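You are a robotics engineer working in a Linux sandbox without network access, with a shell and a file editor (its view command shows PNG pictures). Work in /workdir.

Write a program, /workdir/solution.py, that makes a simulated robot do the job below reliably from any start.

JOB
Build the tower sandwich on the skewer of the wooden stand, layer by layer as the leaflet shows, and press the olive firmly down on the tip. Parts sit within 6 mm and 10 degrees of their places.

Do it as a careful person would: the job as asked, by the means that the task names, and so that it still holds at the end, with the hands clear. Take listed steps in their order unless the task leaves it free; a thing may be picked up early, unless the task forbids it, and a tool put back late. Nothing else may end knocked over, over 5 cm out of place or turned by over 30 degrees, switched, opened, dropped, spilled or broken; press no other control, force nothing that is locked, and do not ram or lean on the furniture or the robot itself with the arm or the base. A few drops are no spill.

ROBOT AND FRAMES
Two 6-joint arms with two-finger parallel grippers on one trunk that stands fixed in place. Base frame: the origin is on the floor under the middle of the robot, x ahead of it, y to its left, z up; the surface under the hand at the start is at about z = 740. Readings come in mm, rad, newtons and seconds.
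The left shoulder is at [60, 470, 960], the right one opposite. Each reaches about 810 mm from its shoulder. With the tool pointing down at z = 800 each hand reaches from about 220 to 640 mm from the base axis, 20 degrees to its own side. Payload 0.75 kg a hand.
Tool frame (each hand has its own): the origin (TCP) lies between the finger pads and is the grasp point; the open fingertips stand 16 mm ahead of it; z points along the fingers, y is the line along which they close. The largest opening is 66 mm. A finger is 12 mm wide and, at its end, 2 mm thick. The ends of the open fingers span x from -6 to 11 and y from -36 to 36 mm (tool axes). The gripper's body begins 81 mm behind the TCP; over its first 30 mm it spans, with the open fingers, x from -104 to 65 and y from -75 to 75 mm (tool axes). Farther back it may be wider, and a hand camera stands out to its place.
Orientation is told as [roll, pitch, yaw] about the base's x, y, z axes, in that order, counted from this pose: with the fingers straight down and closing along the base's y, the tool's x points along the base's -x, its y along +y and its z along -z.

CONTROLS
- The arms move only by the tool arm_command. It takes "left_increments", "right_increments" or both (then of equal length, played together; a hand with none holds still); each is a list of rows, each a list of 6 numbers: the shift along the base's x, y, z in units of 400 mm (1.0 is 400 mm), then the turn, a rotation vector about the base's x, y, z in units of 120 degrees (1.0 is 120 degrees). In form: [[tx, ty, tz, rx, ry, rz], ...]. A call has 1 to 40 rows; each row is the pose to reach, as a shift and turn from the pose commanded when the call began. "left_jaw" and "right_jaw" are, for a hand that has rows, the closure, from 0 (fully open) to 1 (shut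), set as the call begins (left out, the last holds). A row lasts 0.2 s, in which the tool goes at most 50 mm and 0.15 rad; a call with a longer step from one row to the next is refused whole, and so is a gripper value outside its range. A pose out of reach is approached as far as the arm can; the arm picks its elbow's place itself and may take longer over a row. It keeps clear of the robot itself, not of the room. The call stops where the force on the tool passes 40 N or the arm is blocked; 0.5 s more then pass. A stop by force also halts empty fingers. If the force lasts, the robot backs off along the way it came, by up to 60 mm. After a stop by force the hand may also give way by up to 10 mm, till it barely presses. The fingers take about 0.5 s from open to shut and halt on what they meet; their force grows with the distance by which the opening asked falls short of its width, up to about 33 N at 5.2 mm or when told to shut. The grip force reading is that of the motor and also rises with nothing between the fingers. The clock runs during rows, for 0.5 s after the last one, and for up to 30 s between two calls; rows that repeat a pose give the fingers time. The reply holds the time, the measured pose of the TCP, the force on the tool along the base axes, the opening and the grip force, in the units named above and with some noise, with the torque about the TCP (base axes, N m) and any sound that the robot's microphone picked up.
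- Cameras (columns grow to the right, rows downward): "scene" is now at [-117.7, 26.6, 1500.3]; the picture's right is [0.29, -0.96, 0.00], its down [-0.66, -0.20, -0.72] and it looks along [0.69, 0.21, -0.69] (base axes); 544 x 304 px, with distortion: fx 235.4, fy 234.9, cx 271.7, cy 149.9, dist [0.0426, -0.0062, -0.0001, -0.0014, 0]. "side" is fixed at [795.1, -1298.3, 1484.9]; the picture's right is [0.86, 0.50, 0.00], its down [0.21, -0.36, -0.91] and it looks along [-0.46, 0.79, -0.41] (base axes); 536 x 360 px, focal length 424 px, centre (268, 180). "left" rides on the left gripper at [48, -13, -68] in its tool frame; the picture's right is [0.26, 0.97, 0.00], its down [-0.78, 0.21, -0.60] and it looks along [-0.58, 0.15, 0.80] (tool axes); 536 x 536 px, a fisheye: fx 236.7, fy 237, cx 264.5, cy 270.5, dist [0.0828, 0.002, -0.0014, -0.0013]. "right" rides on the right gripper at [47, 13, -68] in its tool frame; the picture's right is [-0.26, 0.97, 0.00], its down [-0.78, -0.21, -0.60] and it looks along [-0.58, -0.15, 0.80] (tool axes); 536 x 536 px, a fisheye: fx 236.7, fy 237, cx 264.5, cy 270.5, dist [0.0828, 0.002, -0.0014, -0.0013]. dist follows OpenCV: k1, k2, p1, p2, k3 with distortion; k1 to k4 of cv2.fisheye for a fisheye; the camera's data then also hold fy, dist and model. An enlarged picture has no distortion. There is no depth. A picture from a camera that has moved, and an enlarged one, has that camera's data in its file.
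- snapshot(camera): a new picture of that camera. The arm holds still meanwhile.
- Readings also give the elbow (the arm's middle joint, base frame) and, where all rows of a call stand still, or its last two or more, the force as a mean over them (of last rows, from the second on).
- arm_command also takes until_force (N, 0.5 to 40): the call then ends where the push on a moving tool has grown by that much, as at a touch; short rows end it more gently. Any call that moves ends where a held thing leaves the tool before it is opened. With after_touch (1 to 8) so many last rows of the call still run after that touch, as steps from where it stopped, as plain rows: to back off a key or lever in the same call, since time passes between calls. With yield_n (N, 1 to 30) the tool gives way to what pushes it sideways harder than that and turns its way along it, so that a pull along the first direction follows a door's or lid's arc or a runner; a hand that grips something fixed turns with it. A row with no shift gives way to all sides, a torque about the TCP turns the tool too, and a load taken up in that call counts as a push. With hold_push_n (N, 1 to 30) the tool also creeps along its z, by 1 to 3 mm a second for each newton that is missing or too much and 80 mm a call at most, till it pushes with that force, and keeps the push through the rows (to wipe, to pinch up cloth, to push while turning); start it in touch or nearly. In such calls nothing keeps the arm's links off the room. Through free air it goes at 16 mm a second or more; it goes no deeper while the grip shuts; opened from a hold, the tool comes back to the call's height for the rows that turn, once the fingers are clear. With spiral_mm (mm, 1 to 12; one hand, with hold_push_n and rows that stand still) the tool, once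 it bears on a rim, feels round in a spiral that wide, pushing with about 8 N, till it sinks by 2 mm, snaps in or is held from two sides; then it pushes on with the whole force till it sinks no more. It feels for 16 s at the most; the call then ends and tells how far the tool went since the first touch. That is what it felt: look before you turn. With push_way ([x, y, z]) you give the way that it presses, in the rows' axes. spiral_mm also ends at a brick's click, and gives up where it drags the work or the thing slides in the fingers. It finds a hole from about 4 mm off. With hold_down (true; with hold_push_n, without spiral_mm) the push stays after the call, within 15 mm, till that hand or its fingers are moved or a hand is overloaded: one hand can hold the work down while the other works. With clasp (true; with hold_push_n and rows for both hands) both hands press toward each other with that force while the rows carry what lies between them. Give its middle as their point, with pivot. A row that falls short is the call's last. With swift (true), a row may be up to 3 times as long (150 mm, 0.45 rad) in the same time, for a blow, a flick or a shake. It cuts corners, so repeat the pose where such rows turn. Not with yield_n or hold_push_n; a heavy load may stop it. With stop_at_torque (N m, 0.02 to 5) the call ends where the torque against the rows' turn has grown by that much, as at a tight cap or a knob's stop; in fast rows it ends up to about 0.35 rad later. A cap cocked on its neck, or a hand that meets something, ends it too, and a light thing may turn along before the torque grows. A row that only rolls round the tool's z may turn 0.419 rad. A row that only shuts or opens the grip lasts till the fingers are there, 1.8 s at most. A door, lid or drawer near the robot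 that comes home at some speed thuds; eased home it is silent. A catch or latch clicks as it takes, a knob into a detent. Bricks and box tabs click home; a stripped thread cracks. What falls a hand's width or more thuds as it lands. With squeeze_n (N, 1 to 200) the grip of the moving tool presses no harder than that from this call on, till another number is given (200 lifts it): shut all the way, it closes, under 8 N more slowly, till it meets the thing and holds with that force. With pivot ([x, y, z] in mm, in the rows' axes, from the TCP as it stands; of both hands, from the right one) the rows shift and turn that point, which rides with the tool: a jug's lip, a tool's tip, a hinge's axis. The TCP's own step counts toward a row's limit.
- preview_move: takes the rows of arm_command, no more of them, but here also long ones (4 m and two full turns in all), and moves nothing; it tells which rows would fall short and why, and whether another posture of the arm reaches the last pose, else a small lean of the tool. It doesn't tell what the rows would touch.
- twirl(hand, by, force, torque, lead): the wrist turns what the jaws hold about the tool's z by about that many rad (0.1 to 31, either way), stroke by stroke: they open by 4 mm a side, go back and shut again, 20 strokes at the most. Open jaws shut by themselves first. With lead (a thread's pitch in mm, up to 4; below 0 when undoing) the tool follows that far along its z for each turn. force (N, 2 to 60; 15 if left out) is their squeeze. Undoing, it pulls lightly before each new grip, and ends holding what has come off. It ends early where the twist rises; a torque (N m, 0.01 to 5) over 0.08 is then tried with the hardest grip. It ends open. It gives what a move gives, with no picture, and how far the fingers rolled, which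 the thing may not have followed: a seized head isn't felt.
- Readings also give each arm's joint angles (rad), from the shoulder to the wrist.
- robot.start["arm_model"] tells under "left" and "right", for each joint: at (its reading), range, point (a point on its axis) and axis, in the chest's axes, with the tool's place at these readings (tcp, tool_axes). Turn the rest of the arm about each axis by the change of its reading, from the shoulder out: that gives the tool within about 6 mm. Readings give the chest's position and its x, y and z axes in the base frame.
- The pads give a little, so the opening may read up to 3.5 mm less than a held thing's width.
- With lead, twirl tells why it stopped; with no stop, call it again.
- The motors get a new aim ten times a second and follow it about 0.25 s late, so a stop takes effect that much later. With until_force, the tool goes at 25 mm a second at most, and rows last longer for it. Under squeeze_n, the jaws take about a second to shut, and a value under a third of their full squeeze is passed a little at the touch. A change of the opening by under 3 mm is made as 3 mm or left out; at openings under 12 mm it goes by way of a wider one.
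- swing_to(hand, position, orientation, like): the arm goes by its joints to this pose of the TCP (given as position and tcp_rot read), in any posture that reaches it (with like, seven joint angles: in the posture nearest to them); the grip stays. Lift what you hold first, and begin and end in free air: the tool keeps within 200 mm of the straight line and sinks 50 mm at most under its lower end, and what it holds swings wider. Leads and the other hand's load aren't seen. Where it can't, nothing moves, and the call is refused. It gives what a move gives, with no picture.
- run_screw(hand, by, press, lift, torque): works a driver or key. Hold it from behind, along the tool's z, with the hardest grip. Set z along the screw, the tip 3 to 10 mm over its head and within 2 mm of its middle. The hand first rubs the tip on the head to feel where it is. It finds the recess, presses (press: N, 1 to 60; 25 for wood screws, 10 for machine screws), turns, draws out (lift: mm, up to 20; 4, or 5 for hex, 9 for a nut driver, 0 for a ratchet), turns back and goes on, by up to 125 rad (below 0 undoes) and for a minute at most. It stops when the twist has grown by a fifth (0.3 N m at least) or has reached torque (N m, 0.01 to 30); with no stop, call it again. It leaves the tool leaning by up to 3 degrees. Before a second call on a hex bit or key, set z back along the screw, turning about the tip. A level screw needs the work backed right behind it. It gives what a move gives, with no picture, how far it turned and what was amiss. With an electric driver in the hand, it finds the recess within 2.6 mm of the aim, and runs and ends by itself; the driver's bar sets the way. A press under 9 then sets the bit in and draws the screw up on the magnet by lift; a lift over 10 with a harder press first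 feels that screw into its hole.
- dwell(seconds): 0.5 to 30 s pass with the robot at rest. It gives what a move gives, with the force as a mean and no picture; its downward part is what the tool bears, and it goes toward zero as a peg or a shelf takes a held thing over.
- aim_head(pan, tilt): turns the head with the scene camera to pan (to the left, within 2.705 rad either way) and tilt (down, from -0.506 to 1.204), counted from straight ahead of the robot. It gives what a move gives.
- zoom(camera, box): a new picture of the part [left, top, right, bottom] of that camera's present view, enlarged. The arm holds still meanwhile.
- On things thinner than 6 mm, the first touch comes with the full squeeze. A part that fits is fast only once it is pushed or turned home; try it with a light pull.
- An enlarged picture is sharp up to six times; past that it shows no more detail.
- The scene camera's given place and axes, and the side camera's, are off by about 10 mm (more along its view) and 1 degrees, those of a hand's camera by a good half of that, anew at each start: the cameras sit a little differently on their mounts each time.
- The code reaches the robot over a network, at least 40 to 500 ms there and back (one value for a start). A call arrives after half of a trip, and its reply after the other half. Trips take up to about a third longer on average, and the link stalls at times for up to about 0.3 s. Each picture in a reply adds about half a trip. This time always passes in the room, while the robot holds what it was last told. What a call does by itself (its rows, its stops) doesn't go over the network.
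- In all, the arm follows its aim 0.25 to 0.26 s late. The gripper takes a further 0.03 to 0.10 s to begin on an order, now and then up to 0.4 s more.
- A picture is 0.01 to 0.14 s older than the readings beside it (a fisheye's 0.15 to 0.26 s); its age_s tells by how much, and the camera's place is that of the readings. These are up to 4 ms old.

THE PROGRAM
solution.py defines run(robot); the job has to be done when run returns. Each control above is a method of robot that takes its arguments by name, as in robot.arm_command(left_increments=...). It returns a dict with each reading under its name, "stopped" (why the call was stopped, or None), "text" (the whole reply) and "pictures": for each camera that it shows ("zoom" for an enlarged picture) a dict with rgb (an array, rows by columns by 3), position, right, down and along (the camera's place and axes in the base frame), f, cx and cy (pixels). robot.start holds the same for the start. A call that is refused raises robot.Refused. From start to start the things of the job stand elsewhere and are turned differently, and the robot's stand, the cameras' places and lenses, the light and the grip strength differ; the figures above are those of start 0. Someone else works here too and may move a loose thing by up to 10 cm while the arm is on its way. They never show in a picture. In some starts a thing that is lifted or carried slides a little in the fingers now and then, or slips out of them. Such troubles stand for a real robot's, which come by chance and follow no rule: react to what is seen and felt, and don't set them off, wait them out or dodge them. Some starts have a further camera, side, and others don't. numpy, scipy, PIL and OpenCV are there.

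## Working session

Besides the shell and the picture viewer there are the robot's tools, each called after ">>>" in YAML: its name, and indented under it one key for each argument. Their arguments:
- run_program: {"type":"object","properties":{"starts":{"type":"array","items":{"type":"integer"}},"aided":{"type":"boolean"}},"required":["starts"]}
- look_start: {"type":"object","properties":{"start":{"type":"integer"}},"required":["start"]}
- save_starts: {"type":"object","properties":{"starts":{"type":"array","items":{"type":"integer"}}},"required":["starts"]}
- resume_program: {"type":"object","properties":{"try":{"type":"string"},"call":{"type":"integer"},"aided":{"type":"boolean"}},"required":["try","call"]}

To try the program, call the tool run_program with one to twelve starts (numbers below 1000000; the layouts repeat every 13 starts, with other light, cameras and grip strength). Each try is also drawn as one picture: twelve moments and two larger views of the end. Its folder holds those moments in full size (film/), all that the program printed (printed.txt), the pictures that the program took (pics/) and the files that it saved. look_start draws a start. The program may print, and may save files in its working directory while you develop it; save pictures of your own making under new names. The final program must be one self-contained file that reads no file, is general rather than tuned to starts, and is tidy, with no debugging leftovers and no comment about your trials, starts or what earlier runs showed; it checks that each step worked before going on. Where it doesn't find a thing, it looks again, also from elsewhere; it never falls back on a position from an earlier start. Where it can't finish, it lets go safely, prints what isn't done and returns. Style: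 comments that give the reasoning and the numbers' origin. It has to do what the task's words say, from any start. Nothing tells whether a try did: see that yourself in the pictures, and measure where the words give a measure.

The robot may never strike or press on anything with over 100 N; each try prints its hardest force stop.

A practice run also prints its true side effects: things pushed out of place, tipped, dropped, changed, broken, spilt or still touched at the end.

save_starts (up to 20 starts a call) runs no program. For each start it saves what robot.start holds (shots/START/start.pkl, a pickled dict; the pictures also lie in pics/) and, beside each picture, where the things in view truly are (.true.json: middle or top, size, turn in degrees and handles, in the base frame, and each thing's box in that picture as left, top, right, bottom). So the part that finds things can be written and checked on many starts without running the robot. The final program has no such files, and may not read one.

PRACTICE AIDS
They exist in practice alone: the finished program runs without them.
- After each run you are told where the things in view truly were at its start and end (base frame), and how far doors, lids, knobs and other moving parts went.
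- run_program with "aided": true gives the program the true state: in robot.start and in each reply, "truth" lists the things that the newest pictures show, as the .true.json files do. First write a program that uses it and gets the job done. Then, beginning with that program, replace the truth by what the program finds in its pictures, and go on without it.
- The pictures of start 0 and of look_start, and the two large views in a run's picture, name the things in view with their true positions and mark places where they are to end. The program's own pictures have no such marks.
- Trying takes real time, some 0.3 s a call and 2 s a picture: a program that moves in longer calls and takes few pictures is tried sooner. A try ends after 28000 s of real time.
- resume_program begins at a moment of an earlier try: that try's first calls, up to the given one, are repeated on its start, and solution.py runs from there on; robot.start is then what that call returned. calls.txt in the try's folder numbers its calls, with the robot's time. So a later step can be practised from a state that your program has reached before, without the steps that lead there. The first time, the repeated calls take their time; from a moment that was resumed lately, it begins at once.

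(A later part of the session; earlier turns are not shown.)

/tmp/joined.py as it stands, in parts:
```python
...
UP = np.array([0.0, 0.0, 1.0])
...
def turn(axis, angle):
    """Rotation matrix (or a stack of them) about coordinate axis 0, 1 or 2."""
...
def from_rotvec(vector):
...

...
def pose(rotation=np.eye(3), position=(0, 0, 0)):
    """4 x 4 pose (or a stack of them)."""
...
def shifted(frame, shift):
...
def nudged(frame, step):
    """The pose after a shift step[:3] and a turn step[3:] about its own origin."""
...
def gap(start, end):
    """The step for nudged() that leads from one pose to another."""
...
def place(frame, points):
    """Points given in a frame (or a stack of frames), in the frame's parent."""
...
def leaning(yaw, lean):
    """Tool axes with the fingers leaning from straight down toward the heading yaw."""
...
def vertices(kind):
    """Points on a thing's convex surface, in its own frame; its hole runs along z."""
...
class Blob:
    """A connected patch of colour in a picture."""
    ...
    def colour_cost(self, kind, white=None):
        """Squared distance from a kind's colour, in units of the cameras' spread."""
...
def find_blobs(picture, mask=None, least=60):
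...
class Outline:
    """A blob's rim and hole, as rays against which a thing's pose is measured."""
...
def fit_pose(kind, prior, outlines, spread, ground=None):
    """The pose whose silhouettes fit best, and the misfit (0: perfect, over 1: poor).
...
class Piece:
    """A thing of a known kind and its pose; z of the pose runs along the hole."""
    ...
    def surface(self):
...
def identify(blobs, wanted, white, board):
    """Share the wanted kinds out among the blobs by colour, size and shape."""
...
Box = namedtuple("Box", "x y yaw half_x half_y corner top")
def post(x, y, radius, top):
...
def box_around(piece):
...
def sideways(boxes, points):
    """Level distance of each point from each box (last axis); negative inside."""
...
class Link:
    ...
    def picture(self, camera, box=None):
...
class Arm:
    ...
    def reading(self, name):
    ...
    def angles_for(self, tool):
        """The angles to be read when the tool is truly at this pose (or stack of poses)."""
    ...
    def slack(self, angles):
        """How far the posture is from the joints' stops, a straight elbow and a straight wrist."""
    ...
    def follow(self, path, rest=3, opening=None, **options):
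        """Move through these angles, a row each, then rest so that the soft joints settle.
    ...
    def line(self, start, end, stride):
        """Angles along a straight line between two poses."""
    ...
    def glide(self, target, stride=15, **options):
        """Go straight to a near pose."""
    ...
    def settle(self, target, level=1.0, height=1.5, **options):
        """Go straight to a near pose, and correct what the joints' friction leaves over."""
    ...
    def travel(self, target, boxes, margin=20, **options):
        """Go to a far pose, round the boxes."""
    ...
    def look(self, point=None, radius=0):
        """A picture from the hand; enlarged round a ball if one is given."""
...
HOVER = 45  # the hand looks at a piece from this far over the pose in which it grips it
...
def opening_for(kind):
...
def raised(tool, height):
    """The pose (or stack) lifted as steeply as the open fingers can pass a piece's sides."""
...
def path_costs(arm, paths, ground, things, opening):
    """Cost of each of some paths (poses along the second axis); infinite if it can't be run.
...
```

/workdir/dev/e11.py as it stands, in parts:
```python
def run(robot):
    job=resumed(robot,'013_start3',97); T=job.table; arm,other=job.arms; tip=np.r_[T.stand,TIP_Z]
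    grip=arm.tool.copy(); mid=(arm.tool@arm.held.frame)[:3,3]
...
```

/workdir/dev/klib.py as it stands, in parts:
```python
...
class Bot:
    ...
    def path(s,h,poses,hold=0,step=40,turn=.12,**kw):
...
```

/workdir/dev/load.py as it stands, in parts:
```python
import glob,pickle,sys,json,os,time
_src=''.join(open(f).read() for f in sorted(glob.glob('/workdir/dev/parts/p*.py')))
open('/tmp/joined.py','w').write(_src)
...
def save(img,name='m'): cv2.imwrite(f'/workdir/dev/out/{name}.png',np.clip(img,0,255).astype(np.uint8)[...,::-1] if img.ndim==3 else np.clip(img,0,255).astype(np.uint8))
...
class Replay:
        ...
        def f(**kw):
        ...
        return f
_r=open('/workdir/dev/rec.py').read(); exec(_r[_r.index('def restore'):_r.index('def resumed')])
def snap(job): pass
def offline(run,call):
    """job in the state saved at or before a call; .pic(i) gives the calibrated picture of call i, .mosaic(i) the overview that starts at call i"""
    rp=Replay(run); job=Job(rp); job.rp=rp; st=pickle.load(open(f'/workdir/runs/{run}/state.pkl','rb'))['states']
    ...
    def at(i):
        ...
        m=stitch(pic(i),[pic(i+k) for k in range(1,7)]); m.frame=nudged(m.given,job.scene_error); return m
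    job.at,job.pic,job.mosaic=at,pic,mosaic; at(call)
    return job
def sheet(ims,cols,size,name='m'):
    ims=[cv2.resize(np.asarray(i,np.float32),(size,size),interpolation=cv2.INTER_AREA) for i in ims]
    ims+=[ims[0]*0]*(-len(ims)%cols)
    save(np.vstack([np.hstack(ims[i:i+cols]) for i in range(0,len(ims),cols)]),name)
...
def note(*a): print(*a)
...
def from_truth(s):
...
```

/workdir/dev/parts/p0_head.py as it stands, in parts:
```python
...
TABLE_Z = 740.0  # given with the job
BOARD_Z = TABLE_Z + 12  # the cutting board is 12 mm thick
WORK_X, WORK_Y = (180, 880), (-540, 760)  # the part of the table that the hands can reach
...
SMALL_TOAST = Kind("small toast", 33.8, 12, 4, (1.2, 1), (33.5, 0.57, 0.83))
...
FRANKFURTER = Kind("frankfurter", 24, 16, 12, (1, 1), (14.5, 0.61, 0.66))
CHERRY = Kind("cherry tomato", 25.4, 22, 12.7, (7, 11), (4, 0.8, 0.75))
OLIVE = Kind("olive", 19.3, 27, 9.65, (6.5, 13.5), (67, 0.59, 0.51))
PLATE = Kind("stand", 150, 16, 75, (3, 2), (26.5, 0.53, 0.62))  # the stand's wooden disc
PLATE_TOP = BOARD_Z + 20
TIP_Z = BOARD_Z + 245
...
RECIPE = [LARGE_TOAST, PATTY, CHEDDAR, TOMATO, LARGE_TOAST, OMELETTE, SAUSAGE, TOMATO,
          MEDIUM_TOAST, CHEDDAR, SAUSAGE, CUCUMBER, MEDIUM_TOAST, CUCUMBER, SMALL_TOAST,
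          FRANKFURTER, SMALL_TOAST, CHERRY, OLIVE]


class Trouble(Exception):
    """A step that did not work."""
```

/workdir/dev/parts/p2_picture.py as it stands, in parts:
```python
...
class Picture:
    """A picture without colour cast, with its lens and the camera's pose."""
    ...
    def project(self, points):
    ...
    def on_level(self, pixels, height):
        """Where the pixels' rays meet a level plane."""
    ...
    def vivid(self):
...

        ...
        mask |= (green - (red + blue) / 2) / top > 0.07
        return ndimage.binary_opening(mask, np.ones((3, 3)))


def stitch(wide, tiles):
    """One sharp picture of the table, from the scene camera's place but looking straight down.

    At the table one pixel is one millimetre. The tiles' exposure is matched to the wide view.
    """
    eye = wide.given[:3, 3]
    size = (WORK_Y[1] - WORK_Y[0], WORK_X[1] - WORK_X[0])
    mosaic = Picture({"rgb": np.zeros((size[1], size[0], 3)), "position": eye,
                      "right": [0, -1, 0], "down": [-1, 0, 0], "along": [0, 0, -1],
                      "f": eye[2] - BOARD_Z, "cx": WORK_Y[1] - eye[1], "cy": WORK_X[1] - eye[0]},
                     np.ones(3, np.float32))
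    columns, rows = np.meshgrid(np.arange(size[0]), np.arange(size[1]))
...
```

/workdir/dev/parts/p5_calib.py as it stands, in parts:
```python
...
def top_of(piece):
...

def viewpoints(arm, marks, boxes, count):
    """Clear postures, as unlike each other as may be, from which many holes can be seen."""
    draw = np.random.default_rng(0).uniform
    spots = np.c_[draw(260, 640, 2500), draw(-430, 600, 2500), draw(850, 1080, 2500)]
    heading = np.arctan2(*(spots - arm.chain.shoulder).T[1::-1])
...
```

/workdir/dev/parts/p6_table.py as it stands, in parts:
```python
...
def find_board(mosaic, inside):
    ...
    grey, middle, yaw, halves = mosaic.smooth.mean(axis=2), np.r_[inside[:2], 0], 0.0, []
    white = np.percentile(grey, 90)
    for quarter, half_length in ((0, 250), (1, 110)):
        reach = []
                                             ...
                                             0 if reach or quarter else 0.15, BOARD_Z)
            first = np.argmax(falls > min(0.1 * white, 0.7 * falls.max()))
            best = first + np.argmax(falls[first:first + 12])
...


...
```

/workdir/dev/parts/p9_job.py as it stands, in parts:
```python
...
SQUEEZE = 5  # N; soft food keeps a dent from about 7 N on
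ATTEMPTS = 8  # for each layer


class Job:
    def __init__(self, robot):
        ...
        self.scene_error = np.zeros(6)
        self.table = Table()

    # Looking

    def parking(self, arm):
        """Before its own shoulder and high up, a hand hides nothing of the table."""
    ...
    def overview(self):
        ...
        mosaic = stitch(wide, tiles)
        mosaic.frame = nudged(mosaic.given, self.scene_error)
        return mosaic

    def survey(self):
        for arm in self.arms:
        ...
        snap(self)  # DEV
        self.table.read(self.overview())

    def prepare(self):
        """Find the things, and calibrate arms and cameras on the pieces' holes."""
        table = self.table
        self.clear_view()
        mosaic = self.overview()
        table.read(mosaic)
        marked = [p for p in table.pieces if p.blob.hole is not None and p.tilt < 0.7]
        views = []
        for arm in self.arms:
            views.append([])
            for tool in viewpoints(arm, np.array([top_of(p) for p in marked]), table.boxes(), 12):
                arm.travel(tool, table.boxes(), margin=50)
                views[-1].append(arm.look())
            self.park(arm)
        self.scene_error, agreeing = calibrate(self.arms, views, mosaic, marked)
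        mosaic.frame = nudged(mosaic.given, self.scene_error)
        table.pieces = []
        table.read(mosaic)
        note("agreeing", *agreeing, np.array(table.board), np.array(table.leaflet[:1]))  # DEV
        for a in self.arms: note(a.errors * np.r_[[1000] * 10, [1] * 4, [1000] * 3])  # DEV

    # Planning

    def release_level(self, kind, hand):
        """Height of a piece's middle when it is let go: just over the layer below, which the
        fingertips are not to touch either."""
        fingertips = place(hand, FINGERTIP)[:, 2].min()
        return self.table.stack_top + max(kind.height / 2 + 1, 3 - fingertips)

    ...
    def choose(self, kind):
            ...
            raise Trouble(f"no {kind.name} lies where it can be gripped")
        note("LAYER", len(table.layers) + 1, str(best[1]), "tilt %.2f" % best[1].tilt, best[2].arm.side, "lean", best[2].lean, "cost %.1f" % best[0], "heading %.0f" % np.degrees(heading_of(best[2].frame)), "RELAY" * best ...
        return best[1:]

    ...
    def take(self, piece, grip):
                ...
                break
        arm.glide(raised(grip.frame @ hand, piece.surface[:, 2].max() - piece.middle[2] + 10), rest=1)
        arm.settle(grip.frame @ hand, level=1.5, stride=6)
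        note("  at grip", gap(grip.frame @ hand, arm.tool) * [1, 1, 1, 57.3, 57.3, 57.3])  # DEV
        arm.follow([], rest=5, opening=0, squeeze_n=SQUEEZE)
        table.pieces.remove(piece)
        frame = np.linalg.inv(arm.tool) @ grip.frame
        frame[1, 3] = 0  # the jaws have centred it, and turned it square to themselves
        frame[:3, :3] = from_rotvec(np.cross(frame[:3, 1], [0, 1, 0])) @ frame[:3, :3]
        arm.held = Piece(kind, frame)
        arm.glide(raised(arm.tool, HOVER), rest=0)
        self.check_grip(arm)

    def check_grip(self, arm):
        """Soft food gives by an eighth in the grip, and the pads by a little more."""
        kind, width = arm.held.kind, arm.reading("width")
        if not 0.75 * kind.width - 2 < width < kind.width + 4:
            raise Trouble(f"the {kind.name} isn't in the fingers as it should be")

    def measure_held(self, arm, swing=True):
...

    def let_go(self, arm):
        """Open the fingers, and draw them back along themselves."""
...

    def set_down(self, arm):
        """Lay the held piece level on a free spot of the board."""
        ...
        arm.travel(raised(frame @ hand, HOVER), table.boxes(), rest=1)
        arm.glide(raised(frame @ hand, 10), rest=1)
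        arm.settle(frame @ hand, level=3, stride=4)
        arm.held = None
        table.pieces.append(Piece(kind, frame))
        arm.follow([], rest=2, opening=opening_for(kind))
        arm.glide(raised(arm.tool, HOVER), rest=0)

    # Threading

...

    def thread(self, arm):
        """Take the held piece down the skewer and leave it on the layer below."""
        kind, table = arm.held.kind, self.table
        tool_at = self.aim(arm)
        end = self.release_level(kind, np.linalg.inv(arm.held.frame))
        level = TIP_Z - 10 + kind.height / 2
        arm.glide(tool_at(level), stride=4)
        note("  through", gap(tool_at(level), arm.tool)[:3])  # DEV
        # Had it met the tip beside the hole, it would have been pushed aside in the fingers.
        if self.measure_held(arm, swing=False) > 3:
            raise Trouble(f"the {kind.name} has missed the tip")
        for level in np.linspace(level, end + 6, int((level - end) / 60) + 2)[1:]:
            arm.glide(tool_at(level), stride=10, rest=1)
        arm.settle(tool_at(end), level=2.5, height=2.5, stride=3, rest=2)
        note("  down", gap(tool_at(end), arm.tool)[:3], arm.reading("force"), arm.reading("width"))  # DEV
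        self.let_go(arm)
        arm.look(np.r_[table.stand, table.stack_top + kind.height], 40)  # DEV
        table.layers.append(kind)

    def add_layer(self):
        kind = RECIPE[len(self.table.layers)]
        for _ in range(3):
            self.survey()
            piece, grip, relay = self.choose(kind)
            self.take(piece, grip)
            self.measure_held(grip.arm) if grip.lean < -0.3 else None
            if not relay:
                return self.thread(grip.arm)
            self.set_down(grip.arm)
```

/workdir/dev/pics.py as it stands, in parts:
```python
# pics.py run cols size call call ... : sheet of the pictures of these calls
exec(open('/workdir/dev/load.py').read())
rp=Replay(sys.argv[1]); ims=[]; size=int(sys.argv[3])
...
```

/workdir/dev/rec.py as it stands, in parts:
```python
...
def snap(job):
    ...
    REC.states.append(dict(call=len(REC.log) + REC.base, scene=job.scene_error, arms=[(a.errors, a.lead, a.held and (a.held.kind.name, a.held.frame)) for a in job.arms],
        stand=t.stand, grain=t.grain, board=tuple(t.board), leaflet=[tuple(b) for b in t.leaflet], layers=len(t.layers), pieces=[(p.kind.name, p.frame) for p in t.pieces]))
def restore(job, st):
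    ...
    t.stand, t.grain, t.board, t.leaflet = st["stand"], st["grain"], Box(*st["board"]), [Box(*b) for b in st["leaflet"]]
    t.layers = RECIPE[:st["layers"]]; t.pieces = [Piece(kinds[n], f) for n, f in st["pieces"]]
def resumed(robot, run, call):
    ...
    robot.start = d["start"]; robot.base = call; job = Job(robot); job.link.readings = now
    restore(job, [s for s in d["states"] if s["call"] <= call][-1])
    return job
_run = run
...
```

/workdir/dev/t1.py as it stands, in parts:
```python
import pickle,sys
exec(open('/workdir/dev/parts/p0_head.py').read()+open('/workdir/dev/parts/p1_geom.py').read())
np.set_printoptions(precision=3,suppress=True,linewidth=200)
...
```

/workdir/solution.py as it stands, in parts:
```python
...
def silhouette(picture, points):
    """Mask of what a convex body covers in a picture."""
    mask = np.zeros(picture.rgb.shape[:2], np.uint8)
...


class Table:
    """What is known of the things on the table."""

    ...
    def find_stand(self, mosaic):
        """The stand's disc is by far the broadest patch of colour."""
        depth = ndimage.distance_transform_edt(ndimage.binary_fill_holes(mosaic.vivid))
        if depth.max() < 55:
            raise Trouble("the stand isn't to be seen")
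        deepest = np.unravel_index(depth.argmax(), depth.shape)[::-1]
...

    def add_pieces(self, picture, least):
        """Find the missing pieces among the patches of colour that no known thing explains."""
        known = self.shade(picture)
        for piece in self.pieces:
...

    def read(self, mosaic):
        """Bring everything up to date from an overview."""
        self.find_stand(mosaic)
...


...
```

```bash
cd /workdir; cp -r dev/parts dev/parts_c3; python3 - <<'EOF'
def sub(p,a,b):
    p='/workdir/dev/'+p; s=open(p).read(); assert s.count(a)==1,(p,a,s.count(a)); open(p,'w').write(s.replace(a,b))
sub('parts/p0_head.py','''          FRANKFURTER, SMALL_TOAST, CHERRY, OLIVE]
''','''          FRANKFURTER, SMALL_TOAST, CHERRY, OLIVE]
# The height of each layer's underside. The olive's blind hole takes the tip's last 12.5 mm.
UNDERSIDES = np.cumsum([PLATE_TOP] + [kind.height for kind in RECIPE[:-1]], dtype=float)
UNDERSIDES[-1] = TIP_Z - 12.5
''')
sub('parts/p2_picture.py','''        return ndimage.binary_opening(mask, np.ones((3, 3)))
''','''        return ndimage.binary_opening(mask, np.ones((3, 3)))

    @cached_property
    def white(self):
        """Brightness of the board, the brightest large thing in view."""
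        return np.percentile(self.rgb.mean(axis=2), 90)

    def changes(self, earlier):
        """Mask of what has changed since a picture of the same view. The two most alike
        neighbours in the tower differ by a quarter in brightness or in one colour."""
        ratio = np.log((self.smooth + 20) / (earlier.smooth + 20))
        ratio -= np.median(ratio[::4, ::4], axis=(0, 1))  # the exposure isn't steady
        return np.abs(ratio).max(axis=2) > 0.12
''')
sub('parts/p6_table.py','''    white = np.percentile(grey, 90)
''','')
sub('parts/p6_table.py','min(0.1 * white,','min(0.1 * mosaic.white,')
sub('rec.py','layers=len(t.layers)','layers=t.built')
sub('rec.py','t.layers = RECIPE[:st["layers"]]','t.built = st["layers"]')
sub('rec.py','''pieces=[(p.kind.name, p.frame) for p in t.pieces]))''','''pieces=[(p.kind.name, p.frame) for p in t.pieces], view=t.view and getattr(t.view, "call", None)))''')
sub('rec.py','''    restore(job, [s for s in d["states"] if s["call"] <= call][-1])
''','''    st = [s for s in d["states"] if s["call"] <= call][-1]; restore(job, st)
    if st.get("view"):
        r = pickle.load(open("/workdir/runs/%s/rec.pkl" % st["view"][0], "rb")); i = st["view"][1] - r["base"] - 1
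        ps = [Picture(dict(v, rgb=cv2.imdecode(v["rgb"], 1)), job.link.tints["scene"]) for l in r["log"][i:i + 7] for v in l[2]["pictures"].values()]
        m = job.table.view = stitch(ps[0], ps[1:]); m.frame = nudged(m.given, job.scene_error); m.call = st["view"]
''')
s=open('/workdir/dev/rec.py').read()
s+='''def stamp(m): m.call = (os.path.basename(os.getcwd()), len(REC.log) + REC.base - 6)
def trace(): note(traceback.format_exc().strip().split("\\n")[-1], "<", " ".join("%s:%d" % (f.name, f.lineno) for f in traceback.extract_tb(__import__("sys").exc_info()[2])[1:]))
'''
open('/workdir/dev/rec.py','w').write(s)
sub('load.py','def snap(job): pass','def snap(job): pass\ndef stamp(m): pass\ndef trace(): import traceback; traceback.print_exc()')
sub('load.py','''    job.at,job.pic,job.mosaic=at,pic,mosaic; at(call)
''','''    job.at,job.pic,job.mosaic=at,pic,mosaic
    v=([s for s in st if s['call']<=call] or st[:1])[-1].get('view')
    if v: job.table.view=mosaic(v[1]) if v[0]==run else offline(v[0],0).mosaic(v[1]); job.table.view.frame=nudged(job.table.view.given,job.scene_error)
    at(call)
''')
EOF
cat > dev/parts/p8_scene.py <<'EOF'


# ---------------------------------------------------------------- what is where

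def upright(x, y, z, heading=0.0):
    return pose(turn(2, heading), (x, y, z))


def heading_of(frame):
    return np.arctan2(frame[1, 0], frame[0, 0])


def silhouette(picture, points):
    """Mask of what a convex body covers in a picture."""
    mask = np.zeros(picture.rgb.shape[:2], np.uint8)
    cv2.fillConvexPoly(mask, cv2.convexHull(picture.project(points).round().astype(np.int32)), 1)
    return mask > 0


def cover(picture, piece, scale=1.0):
    """Mask of a piece in a picture, made smaller or larger about its middle."""
    return silhouette(picture, piece.middle + scale * (piece.surface - piece.middle))


class Table:
    """What is known of the things on the table."""

    def __init__(self):
        self.stand = None  # x, y of the skewer
        self.grain = 0.0  # heading of the stand's wood grain, to which the squares are laid
        self.board = None
        self.leaflet = []
        self.pieces = []  # those that lie about
        self.built = 0  # how many layers are on the skewer
        self.view = None  # the last overview in which everything was accounted for

    def layer(self, number):
        """A layer of the recipe in its place."""
        kind = RECIPE[number]
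        return Piece(kind, upright(*self.stand, UNDERSIDES[number] + kind.height / 2, self.grain))

    def missing(self):
        return Counter(RECIPE[self.built:]) - Counter(piece.kind for piece in self.pieces)

    def tower(self):
        """Posts for the stand's disc and for each layer, however that is turned."""
        return [post(*self.stand, PLATE.width / 2, PLATE_TOP)] + [
            post(*self.stand, np.linalg.norm(vertices(kind)[:, :2], axis=1).max(), foot + kind.height)
            for kind, foot in zip(RECIPE[:self.built], UNDERSIDES)]

    def loose(self, without=None):
        return self.leaflet + [box_around(piece) for piece in self.pieces if piece is not without]

    def things(self, without=None):
        # The skewer counts thicker than it is, as a knock at its tip would topple the stand.
        return self.loose(without) + self.tower() + [post(*self.stand, 12, TIP_Z + 5)]

    def boxes(self):
        return [self.board] + self.things()

    def shades(self, picture):
        """Masks of the stand's disc and of the layers in a picture, with 2 mm to spare."""
        posts = self.tower()
        masks = [silhouette(picture, np.r_[ring(box.corner + 2, foot)[0], ring(box.corner + 2, box.top + 2)[0]]
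                            + [*self.stand, 0]) for box, foot in zip(posts, [BOARD_Z, *UNDERSIDES])]
        return masks[0], np.any([masks[0] & False] + masks[1:], axis=0)

    def find_stand(self, mosaic):
        """The stand's disc is by far the broadest patch of colour."""
        depth = ndimage.distance_transform_edt(ndimage.binary_fill_holes(mosaic.vivid))
        if depth.max() < 55:
            raise Trouble("the stand isn't to be seen")
        deepest = np.unravel_index(depth.argmax(), depth.shape)[::-1]
        middle = mosaic.on_level(deepest, PLATE_TOP - PLATE.height / 2)[0]
        near = silhouette(mosaic, ring(PLATE.width / 2 + 22)[0] + middle)
        disc = max(find_blobs(mosaic, mosaic.vivid & near), key=lambda blob: blob.area)
        self.stand = fit_pose(PLATE, upright(*middle), [Outline(disc, middle)],
                              [20, 20, 0.1, 1e-3, 1e-3, 1e-3])[0][:2, 3]

    def count_layers(self, mosaic, changed):
        """The next layer has arrived if its place has changed, and to its colour."""
        self.built = min(self.built, len(RECIPE) - 1)  # the olive alone can come off again
        layer = self.layer(self.built)
        patch = Blob(mosaic, np.s_[0:, 0:], cover(mosaic, layer, 0.75))
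        note("  grown?", "%.2f %.1f" % (changed[patch.mask].mean(), patch.colour_cost(layer.kind, mosaic.white)), patch.hsv / [1, 1, mosaic.white])  # DEV
        if changed[patch.mask].mean() > 0.5 and patch.colour_cost(layer.kind, mosaic.white) < 25:
            self.built += 1

    def add_pieces(self, picture, least, changed=False):
        """Find the missing pieces among the patches of colour that no known thing explains.
        What has changed on a known thing is a piece that has fallen on it."""
        known, layers = self.shades(picture)
        for piece in self.pieces:
            known |= cover(picture, piece, 1.15)
        blobs = []
        for blob in find_blobs(picture, picture.vivid & ~layers & (~known | changed), least):
            spot = picture.on_level(blob.middle, TABLE_Z)[0]
            if (WORK_X[0] < spot[0] < WORK_X[1] and WORK_Y[0] < spot[1] < WORK_Y[1]
                    and not (self.leaflet and sideways(self.leaflet[:1], spot)[0] < 0)):
                blobs.append(blob)
        found = identify(blobs, list(self.missing().elements()), picture.white, self.board)
        if len(found) < 5: [note("  found", str(p), "tilt %.2f" % p.tilt) for p in found]  # DEV
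        self.pieces += found

    def read(self, mosaic):
        """Bring everything up to date from an overview."""
        self.find_stand(mosaic)
        if self.view is None:
            self.board = find_board(mosaic, self.stand)
            self.leaflet = find_leaflet(mosaic, find_blobs(mosaic, least=200))
            self.grain, self.view = grain_of(mosaic, self.stand), mosaic
        changed = mosaic.changes(self.view)
        self.count_layers(mosaic, changed)
        bared = changed & self.view.vivid & ~mosaic.vivid
        in_sight = ~np.any(self.shades(mosaic), axis=0)

        def has_gone(piece):  # what the tower hides is taken to lie where it was last seen
            patch = cover(mosaic, piece) & in_sight
            return max(changed[patch].sum() / 0.6, bared[patch].sum() / 0.1) > patch.sum() + 20

        self.pieces = [piece for piece in self.pieces if not has_gone(piece)]
        self.add_pieces(mosaic, 200, ndimage.binary_opening(changed, np.ones((5, 5))))
        if not self.missing() and self.built < len(RECIPE):
            self.view = mosaic
        note("table", self.built, self.stand, "%.1f" % np.degrees(self.grain), len(self.pieces), [k.name for k in self.missing().elements()])  # DEV
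EOF
python3 - <<'EOF'
def sub(p,a,b):
    p='/workdir/dev/'+p; s=open(p).read(); assert s.count(a)==1,(p,a,s.count(a)); open(p,'w').write(s.replace(a,b))
J='parts/p9_job.py'
sub(J,'''ATTEMPTS = 8  # for each layer
''','''ATTEMPTS = 10  # for each layer
# At this lean the fingers' lower edge, which slants by 23 degrees, lies level. PAD is the point on
# it, 12 mm from the tip, with which the olive is pressed: shut, the fingers are 14 mm wide there.
PRESSING_LEAN, PAD = -1.17, np.array([-6.9, 0, 4.6])
''')
sub(J,'''        self.table = Table()

    # Looking''','''        self.table = Table()
        self.sought = Counter()  # the pieces that the hand cameras have last sought in vain
        self.pressed = False

    # Looking''')
sub(J,'''        mosaic.frame = nudged(mosaic.given, self.scene_error)
        return mosaic
''','''        mosaic.frame = nudged(mosaic.given, self.scene_error)
        stamp(mosaic)  # DEV
        return mosaic
''')
sub(J,'''        self.table.read(self.overview())

    def prepare(self):
        """Find the things, and calibrate arms and cameras on the pieces' holes."""
        table = self.table
        self.clear_view()
        mosaic = self.overview()
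        table.read(mosaic)
        marked = [p for p in table.pieces if p.blob.hole is not None and p.tilt < 0.7]
        views = []
        for arm in self.arms:
            views.append([])
            for tool in viewpoints(arm, np.array([top_of(p) for p in marked]), table.boxes(), 12):
''','''        self.table.read(self.overview())

    def search(self):
        """Seek the missing pieces with the hand cameras: round the stand, then all over the table."""
        table = self.table
        everywhere = np.mgrid[260:800:90, -450:700:90, BOARD_Z:BOARD_Z + 1].reshape(3, -1).T
        for marks, count in ((ring(120, count=10)[0] + [*table.stand, BOARD_Z], 3), (everywhere, 6)):
            for arm in self.arms:
                for tool in viewpoints(arm, marks, table.boxes(), count, self.draw):
                    if table.missing():
                        arm.travel(tool, table.boxes(), margin=40)
                        table.add_pieces(arm.look(), 110)
                self.park(arm)
        self.sought = table.missing()

    def prepare(self):
        """Find the things, and calibrate arms and cameras on the pieces' holes."""
        self.clear_view()
        mosaic, table = self.overview(), Table()
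        table.read(mosaic)
        self.table = table
        marked = [p for p in table.pieces if p.blob.hole is not None and p.tilt < 0.7]
        if len(marked) < 6:
            raise Trouble("too few of the pieces are to be seen")
        views = []
        for arm in self.arms:
            views.append([])
            for tool in viewpoints(arm, np.array([top_of(p) for p in marked]), table.boxes(), 12, self.draw):
''')
sub(J,'''        mosaic.frame = nudged(mosaic.given, self.scene_error)
        table.pieces = []
        table.read(mosaic)
        note("agreeing"''','''        if min(agreeing) < 30:  # there are 17 unknowns to an arm
            raise Trouble("the cameras don't agree on where the pieces are")
        mosaic.frame = nudged(mosaic.given, self.scene_error)
        self.table = table = Table()
        table.read(mosaic)
        note("agreeing"''')
sub(J,'''        self.pressed = False
''','''        self.pressed = False
        self.draw = np.random.default_rng(0).uniform
''')
sub('parts/p5_calib.py','''def viewpoints(arm, marks, boxes, count):
    """Clear postures, as unlike each other as may be, from which many holes can be seen."""
    draw = np.random.default_rng(0).uniform
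''','''def viewpoints(arm, marks, boxes, count, draw):
    """Clear postures, as unlike each other as may be, from which many marks can be seen."""
''')
sub(J,'self.table.stack_top + max(','UNDERSIDES[self.table.built] + max(')
sub(J,'len(table.layers) + 1','table.built + 1')
s=open('/workdir/dev/'+J).read()
i=s.index('        arm.glide(raised(grip.frame @ hand, piece.surface'); j=s.index('    def check_grip')
s=s[:i]+'''        arm.glide(raised(grip.frame @ hand, piece.surface[:, 2].max() - piece.middle[2] + 10), rest=1)
        try:
            arm.settle(grip.frame @ hand, level=1.5, stride=6)
            note("  at grip", gap(grip.frame @ hand, arm.tool) * [1, 1, 1, 57.3, 57.3, 57.3])  # DEV
            arm.follow([], rest=5, opening=0, squeeze_n=SQUEEZE)
            frame = np.linalg.inv(arm.tool) @ grip.frame
            frame[1, 3] = 0  # the jaws have centred it, and turned it square to themselves
            frame[:3, :3] = from_rotvec(np.cross(frame[:3, 1], [0, 1, 0])) @ frame[:3, :3]
            arm.held = Piece(kind, frame)
            self.check_grip(arm)
        except Trouble:
            self.leave(arm, kind)
            raise
        table.pieces.remove(piece)
        arm.glide(raised(arm.tool, HOVER), rest=0)
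        self.check_grip(arm)

'''+s[j:]
i=s.index('    def let_go'); j=s.index('    def set_down')
s=s[:i]+'''    def leave(self, arm, kind):
        """Open the fingers round a piece that lies on the table, and lift them off it."""
        arm.held = None
        arm.follow([], rest=2, opening=opening_for(kind))
        arm.glide(raised(arm.tool, HOVER), rest=0)

'''+s[j:]
i=s.index('        arm.glide(raised(frame @ hand, 10), rest=1)'); j=s.index('    # Threading')
s=s[:i]+'''        try:
            arm.glide(raised(frame @ hand, 10), rest=1)
            arm.settle(frame @ hand, level=3, stride=4)
        finally:  # if it has slid, it meets the board sooner
            table.pieces.append(Piece(kind, frame))
            self.leave(arm, kind)

'''+s[j:]
i=s.index('    def thread(self')
s=s[:i]+'''    def thread(self, arm):
        """Take the held piece down the skewer and leave it on the layer below."""
        kind = arm.held.kind
        tool_at = self.aim(arm)
        end = self.release_level(kind, np.linalg.inv(arm.held.frame))
        level = TIP_Z - 10 + kind.height / 2
        try:
            arm.glide(tool_at(level), stride=4)
            note("  through", gap(tool_at(level), arm.tool)[:3])  # DEV
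            # Had it met the tip beside the hole, it would have been pushed aside in the fingers.
            if self.measure_held(arm, swing=False) > 3:
                raise Trouble(f"the {kind.name} has missed the tip")
        except Trouble:
            arm.glide(shifted(arm.tool, 45 * UP), stride=6)
            raise
        try:
            for level in np.linspace(level, end + 6, max(int((level - end + 54) / 60), 0) + 1)[1:]:
                arm.glide(tool_at(level), stride=10, rest=1)
            arm.settle(tool_at(end), level=2.5, height=2.5, stride=3, rest=2)
            note("  down", gap(tool_at(end), arm.tool)[:3], arm.reading("force"), arm.reading("width"))  # DEV
        finally:  # wherever the way down ends, the piece slides on by itself
            arm.held = None
            arm.follow([], rest=2, opening=opening_for(kind))
            arm.glide(arm.tool @ pose(position=-45 * UP), rest=1)
        arm.look(np.r_[self.table.stand, end], 40)  # DEV

    def press(self):
        """Press on the olive's flat top with the side of the shut fingers till it snaps home."""
        table = self.table
        axes = leaning(np.radians(np.arange(0, 360, 5)), PRESSING_LEAN)
        tools = pose(axes, np.r_[table.stand, UNDERSIDES[-1] + OLIVE.height] - axes @ PAD)
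        paths = np.stack([raised(tools, height) for height in (35, 0, -8)], axis=1)
        costs = np.array([path_costs(arm, paths, [table.board] + table.tower()[:-1], table.loose(), 1)
                          for arm in self.arms])
        if costs.min() == np.inf:
            raise Trouble("no hand can reach the top of the olive")
        # Of the ways that cost alike, the one with the most room in the joints.
        costs -= 0.1 * np.array([arm.slack(arm.angles_for(tools)) for arm in self.arms])
        side, way = np.unravel_index(costs.argmin(), costs.shape)
        arm, tool = self.arms[side], tools[way]
        note("PRESS", arm.side, way * 5, "%.2f" % costs.min())  # DEV
        arm.travel(raised(tool, 35), table.boxes(), opening=0, squeeze_n=SQUEEZE)
        arm.settle(raised(tool, 5), level=1.5, height=2.5, stride=6)
        self.link.sounds = ""
        # The arm gives by 1 mm for 2 N, so each step of 3 mm presses by 6 N more. It snaps at about
        # 12 N, where 17 are read, and sinks by 2 mm; a hand 9 mm lower has slid off.
        for _ in range(16):
            sunk = tool[2, 3] - arm.tool[2, 3]
            if arm.follow(arm.line(arm.tool, raised(tool, -sunk - 3), 15), rest=4):
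                break
            note("  press", gap(tool, arm.tool)[:3], arm.reading("mean force"))  # DEV
            if "snap" in self.link.sounds or arm.reading("mean force")[2] > 30 or sunk > 9:
                break
        self.pressed = "snap" in self.link.sounds
        arm.follow(arm.line(arm.tool, raised(arm.tool, 60), 8))
        arm.look(np.r_[table.stand, TIP_Z], 40)  # DEV
        if not self.pressed:
            raise Trouble("the olive hasn't snapped home")

    # The whole job

    def holders(self):
        """The arms that still hold a piece. Where it has slipped out, the fingers have shut."""
        for arm in self.arms:
            if arm.reading("width") < 5:
                arm.held = None
        return [arm for arm in self.arms if arm.held]

    def advance(self):
        """Look at the table, and do what is then to be done next. Returns whether all is done."""
        table = self.table
        self.survey()
        if self.holders():  # after a mishap, it is laid down and taken afresh
            self.set_down(self.holders()[0])
        elif table.built == len(RECIPE):
            if self.pressed:
                return True
            self.press()
        else:
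            kind = RECIPE[table.built]
            if table.missing() - self.sought or all(p.kind is not kind for p in table.pieces):
                self.search()
            piece, grip, relay = self.choose(kind)
            self.take(piece, grip)
            if relay:
                self.set_down(grip.arm)
            else:
                self.measure_held(grip.arm)
                self.thread(grip.arm)
        return False

    def build(self):
        """Work till all is done, or till one layer has used up its attempts."""
        attempts, prepared = Counter(), False
        while attempts[self.table.built] < ATTEMPTS:
            attempts[self.table.built] += 1
            try:
                if not prepared:
                    self.prepare()
                    prepared = True
                if self.advance():
                    return True
            except (Trouble, ValueError) as trouble:  # the latter where a picture makes no sense
                trace()  # DEV
                print(f"Layer {min(self.table.built + 1, len(RECIPE))}: {trouble}.")
        return False

    def give_up(self):
        """Lay down what is held, and take the hands away."""
        try:
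            for arm in self.holders():
                self.set_down(arm)
            for arm in self.arms if self.table.board else []:
                self.park(arm)
        except Trouble as trouble:
            print(f"The hands aren't clear: {trouble}.")


def run(robot):
    job = Job(robot)
    if job.build():
        print("All layers are on the skewer, and the olive has snapped home.")
        return
    job.give_up()
    left = [kind.name for kind in RECIPE[job.table.built:]]
    print("Not done:", ", ".join(left + ["pressing the olive down"]) + ".")
'''
open('/workdir/dev/'+J,'w').write(s)
EOF
dev/build.sh; cat > dev/t18.py <<'EOF'
exec(open('/workdir/dev/load.py').read())
job=offline('013_start3',63); T=job.table
m0=job.mosaic(7); m1=job.mosaic(64)
t=time.time(); T=Table(); T.read(m0); print(time.time()-t); t=time.time(); T.read(m1); print(time.time()-t)
ch=m1.changes(m0); print(ch.mean())
save(np.vstack([m1.rgb,np.repeat(ch[...,None]*255,3,2)]))
for s in range(13):
    job=from_truth(s); table=job.table; table.built=19
    axes = leaning(np.radians(np.arange(0, 360, 5)), PRESSING_LEAN)
    tools = pose(axes, np.r_[table.stand, UNDERSIDES[-1] + OLIVE.height] - axes @ PAD)
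    paths = np.stack([raised(tools, height) for height in (35, 0, -8)], axis=1)
    costs = np.array([path_costs(arm, paths, [table.board] + table.tower()[:-1], [Box(760,100,0,60,400,0,1040)], 1) for arm in job.arms])
    costs -= 0.1 * np.array([arm.slack(arm.angles_for(tools)) for arm in job.arms])
    print(s,np.isfinite(costs).sum(1),costs.min(1),costs.argmin(1)*5)
EOF
python3 dev/t18.py
```

```text
  grown? 0.00 3.9 [26.39  0.52  0.61]
table 0 [448.76  93.09] 87.5 19 []
2.9130282402038574
  grown? 0.00 3.8 [26.53  0.52  0.61]
table 0 [448.75  93.1 ] 87.5 19 []
0.36279869079589844
2.6373626373626374e-05
0 [28  8] [-0.07  0.25] [185 245]
1 [39 17] [-0.09 -0.05] [ 80 275]
2 [32 16] [-0.08 -0.05] [ 90 205]
3 [32 16] [-0.08 -0.05] [ 90 205]
4 [29 20] [-0.08 -0.06] [175 270]
5 [36 13] [-0.09 -0.04] [ 85 215]
6 [24 24] [-0.07 -0.07] [ 90 190]
7 [32 16] [-0.08 -0.05] [ 90 205]
8 [34 16] [-0.08 -0.05] [ 85 205]
9 [30  1] [-0.08  1.68] [190 240]
10 [38  0] [-0.09   inf] [90  0]
11 [32 22] [-0.08 -0.06] [ 80 275]
12 [24 22] [-0.07 -0.06] [ 90 270]
```

>>> run_program:
  starts: [3]

```text
start 3: the program ran to its end; ended at 1377 s after 808 calls; force stops 0; side effects: none; picture: runs/016_start3/film.png
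truly, at the start (base frame, mm): wooden skewer stand middle [450.0, 90.0, 874.0], turned -90.0 degrees; large toast square middle [577.0, 337.0, 758.0], turned 77.0 degrees; chicken patty middle [538.0, 217.0, 758.0], turned 110.0 degrees; cheddar square middle [417.0, -122.0, 756.0], turned 20.0 degrees; tomato round middle [627.0, -171.0, 754.0], turned 88.0 degrees; large toast square middle [507.0, 513.0, 758.0], turned -66.0 degrees; omelette square middle [392.0, 294.0, 757.0], turned 59.0 degrees; sausage round middle [454.0, -263.0, 757.0], turned -123.0 degrees; tomato round middle [554.0, -218.0, 756.0], turned 115.0 degrees; medium toast square middle [306.0, 376.0, 758.0], turned -171.0 degrees; cheddar square middle [542.0, -80.0, 756.0], turned 158.0 degrees; sausage round middle [322.0, -225.0, 757.0], turned 102.0 degrees; cucumber round middle [374.0, -305.0, 756.0], turned 81.0 degrees; medium toast square middle [475.0, 351.0, 758.0], turned -28.0 degrees; cucumber round middle [387.0, -240.0, 756.0], turned -82.0 degrees; small toast square middle [336.0, 115.0, 758.0], turned 12.0 degrees
truly, at the end (base frame, mm): wooden skewer stand middle [450.0, 90.0, 874.0], turned -90.0 degrees; large toast square middle [449.0, 92.0, 821.0], turned -93.0 degrees; chicken patty middle [449.0, 91.0, 791.0], turned 85.0 degrees; cheddar square middle [450.0, 88.0, 874.0], turned -175.0 degrees; tomato round middle [449.0, 88.0, 853.0], turned 151.0 degrees; large toast square middle [448.0, 90.0, 778.0], turned -92.0 degrees; omelette square middle [449.0, 92.0, 833.0], turned 86.0 degrees; sausage round middle [450.0, 89.0, 883.0], turned 153.0 degrees; tomato round middle [449.0, 91.0, 811.0], turned 102.0 degrees; medium toast square middle [449.0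, 91.0, 904.0], turned -94.0 degrees; cheddar square middle [448.0, 91.0, 802.0], turned -2.0 degrees; sausage round middle [448.0, 90.0, 843.0], turned -124.0 degrees; cucumber round middle [450.0, 89.0, 893.0], turned -25.0 degrees; medium toast square middle [449.0, 88.0, 863.0], turned 3.0 degrees; cucumber round middle [448.0, 91.0, 914.0], turned -5.0 degrees; small toast square middle [449.0, 90.0, 954.0], turned -2.0 degrees
Layer 16: the frankfurter can't be gripped as planned.
Layer 18: the cherry tomato sits awry in the fingers.
Layer 18: the cherry tomato sits awry in the fingers.
Layer 18: the cherry tomato sits awry in the fingers.
Layer 18: the cherry tomato sits awry in the fingers.
Layer 18: the cherry tomato sits awry in the fingers.
Layer 18: the cherry tomato sits awry in the fingers.
Not done: cherry tomato, olive, pressing the olive down.
real 1106 s {'arm_command': 764, 'aim_head': 0, 'dwell': 1, 'snapshot': 43, 'zoom': 190} cpu 105
```

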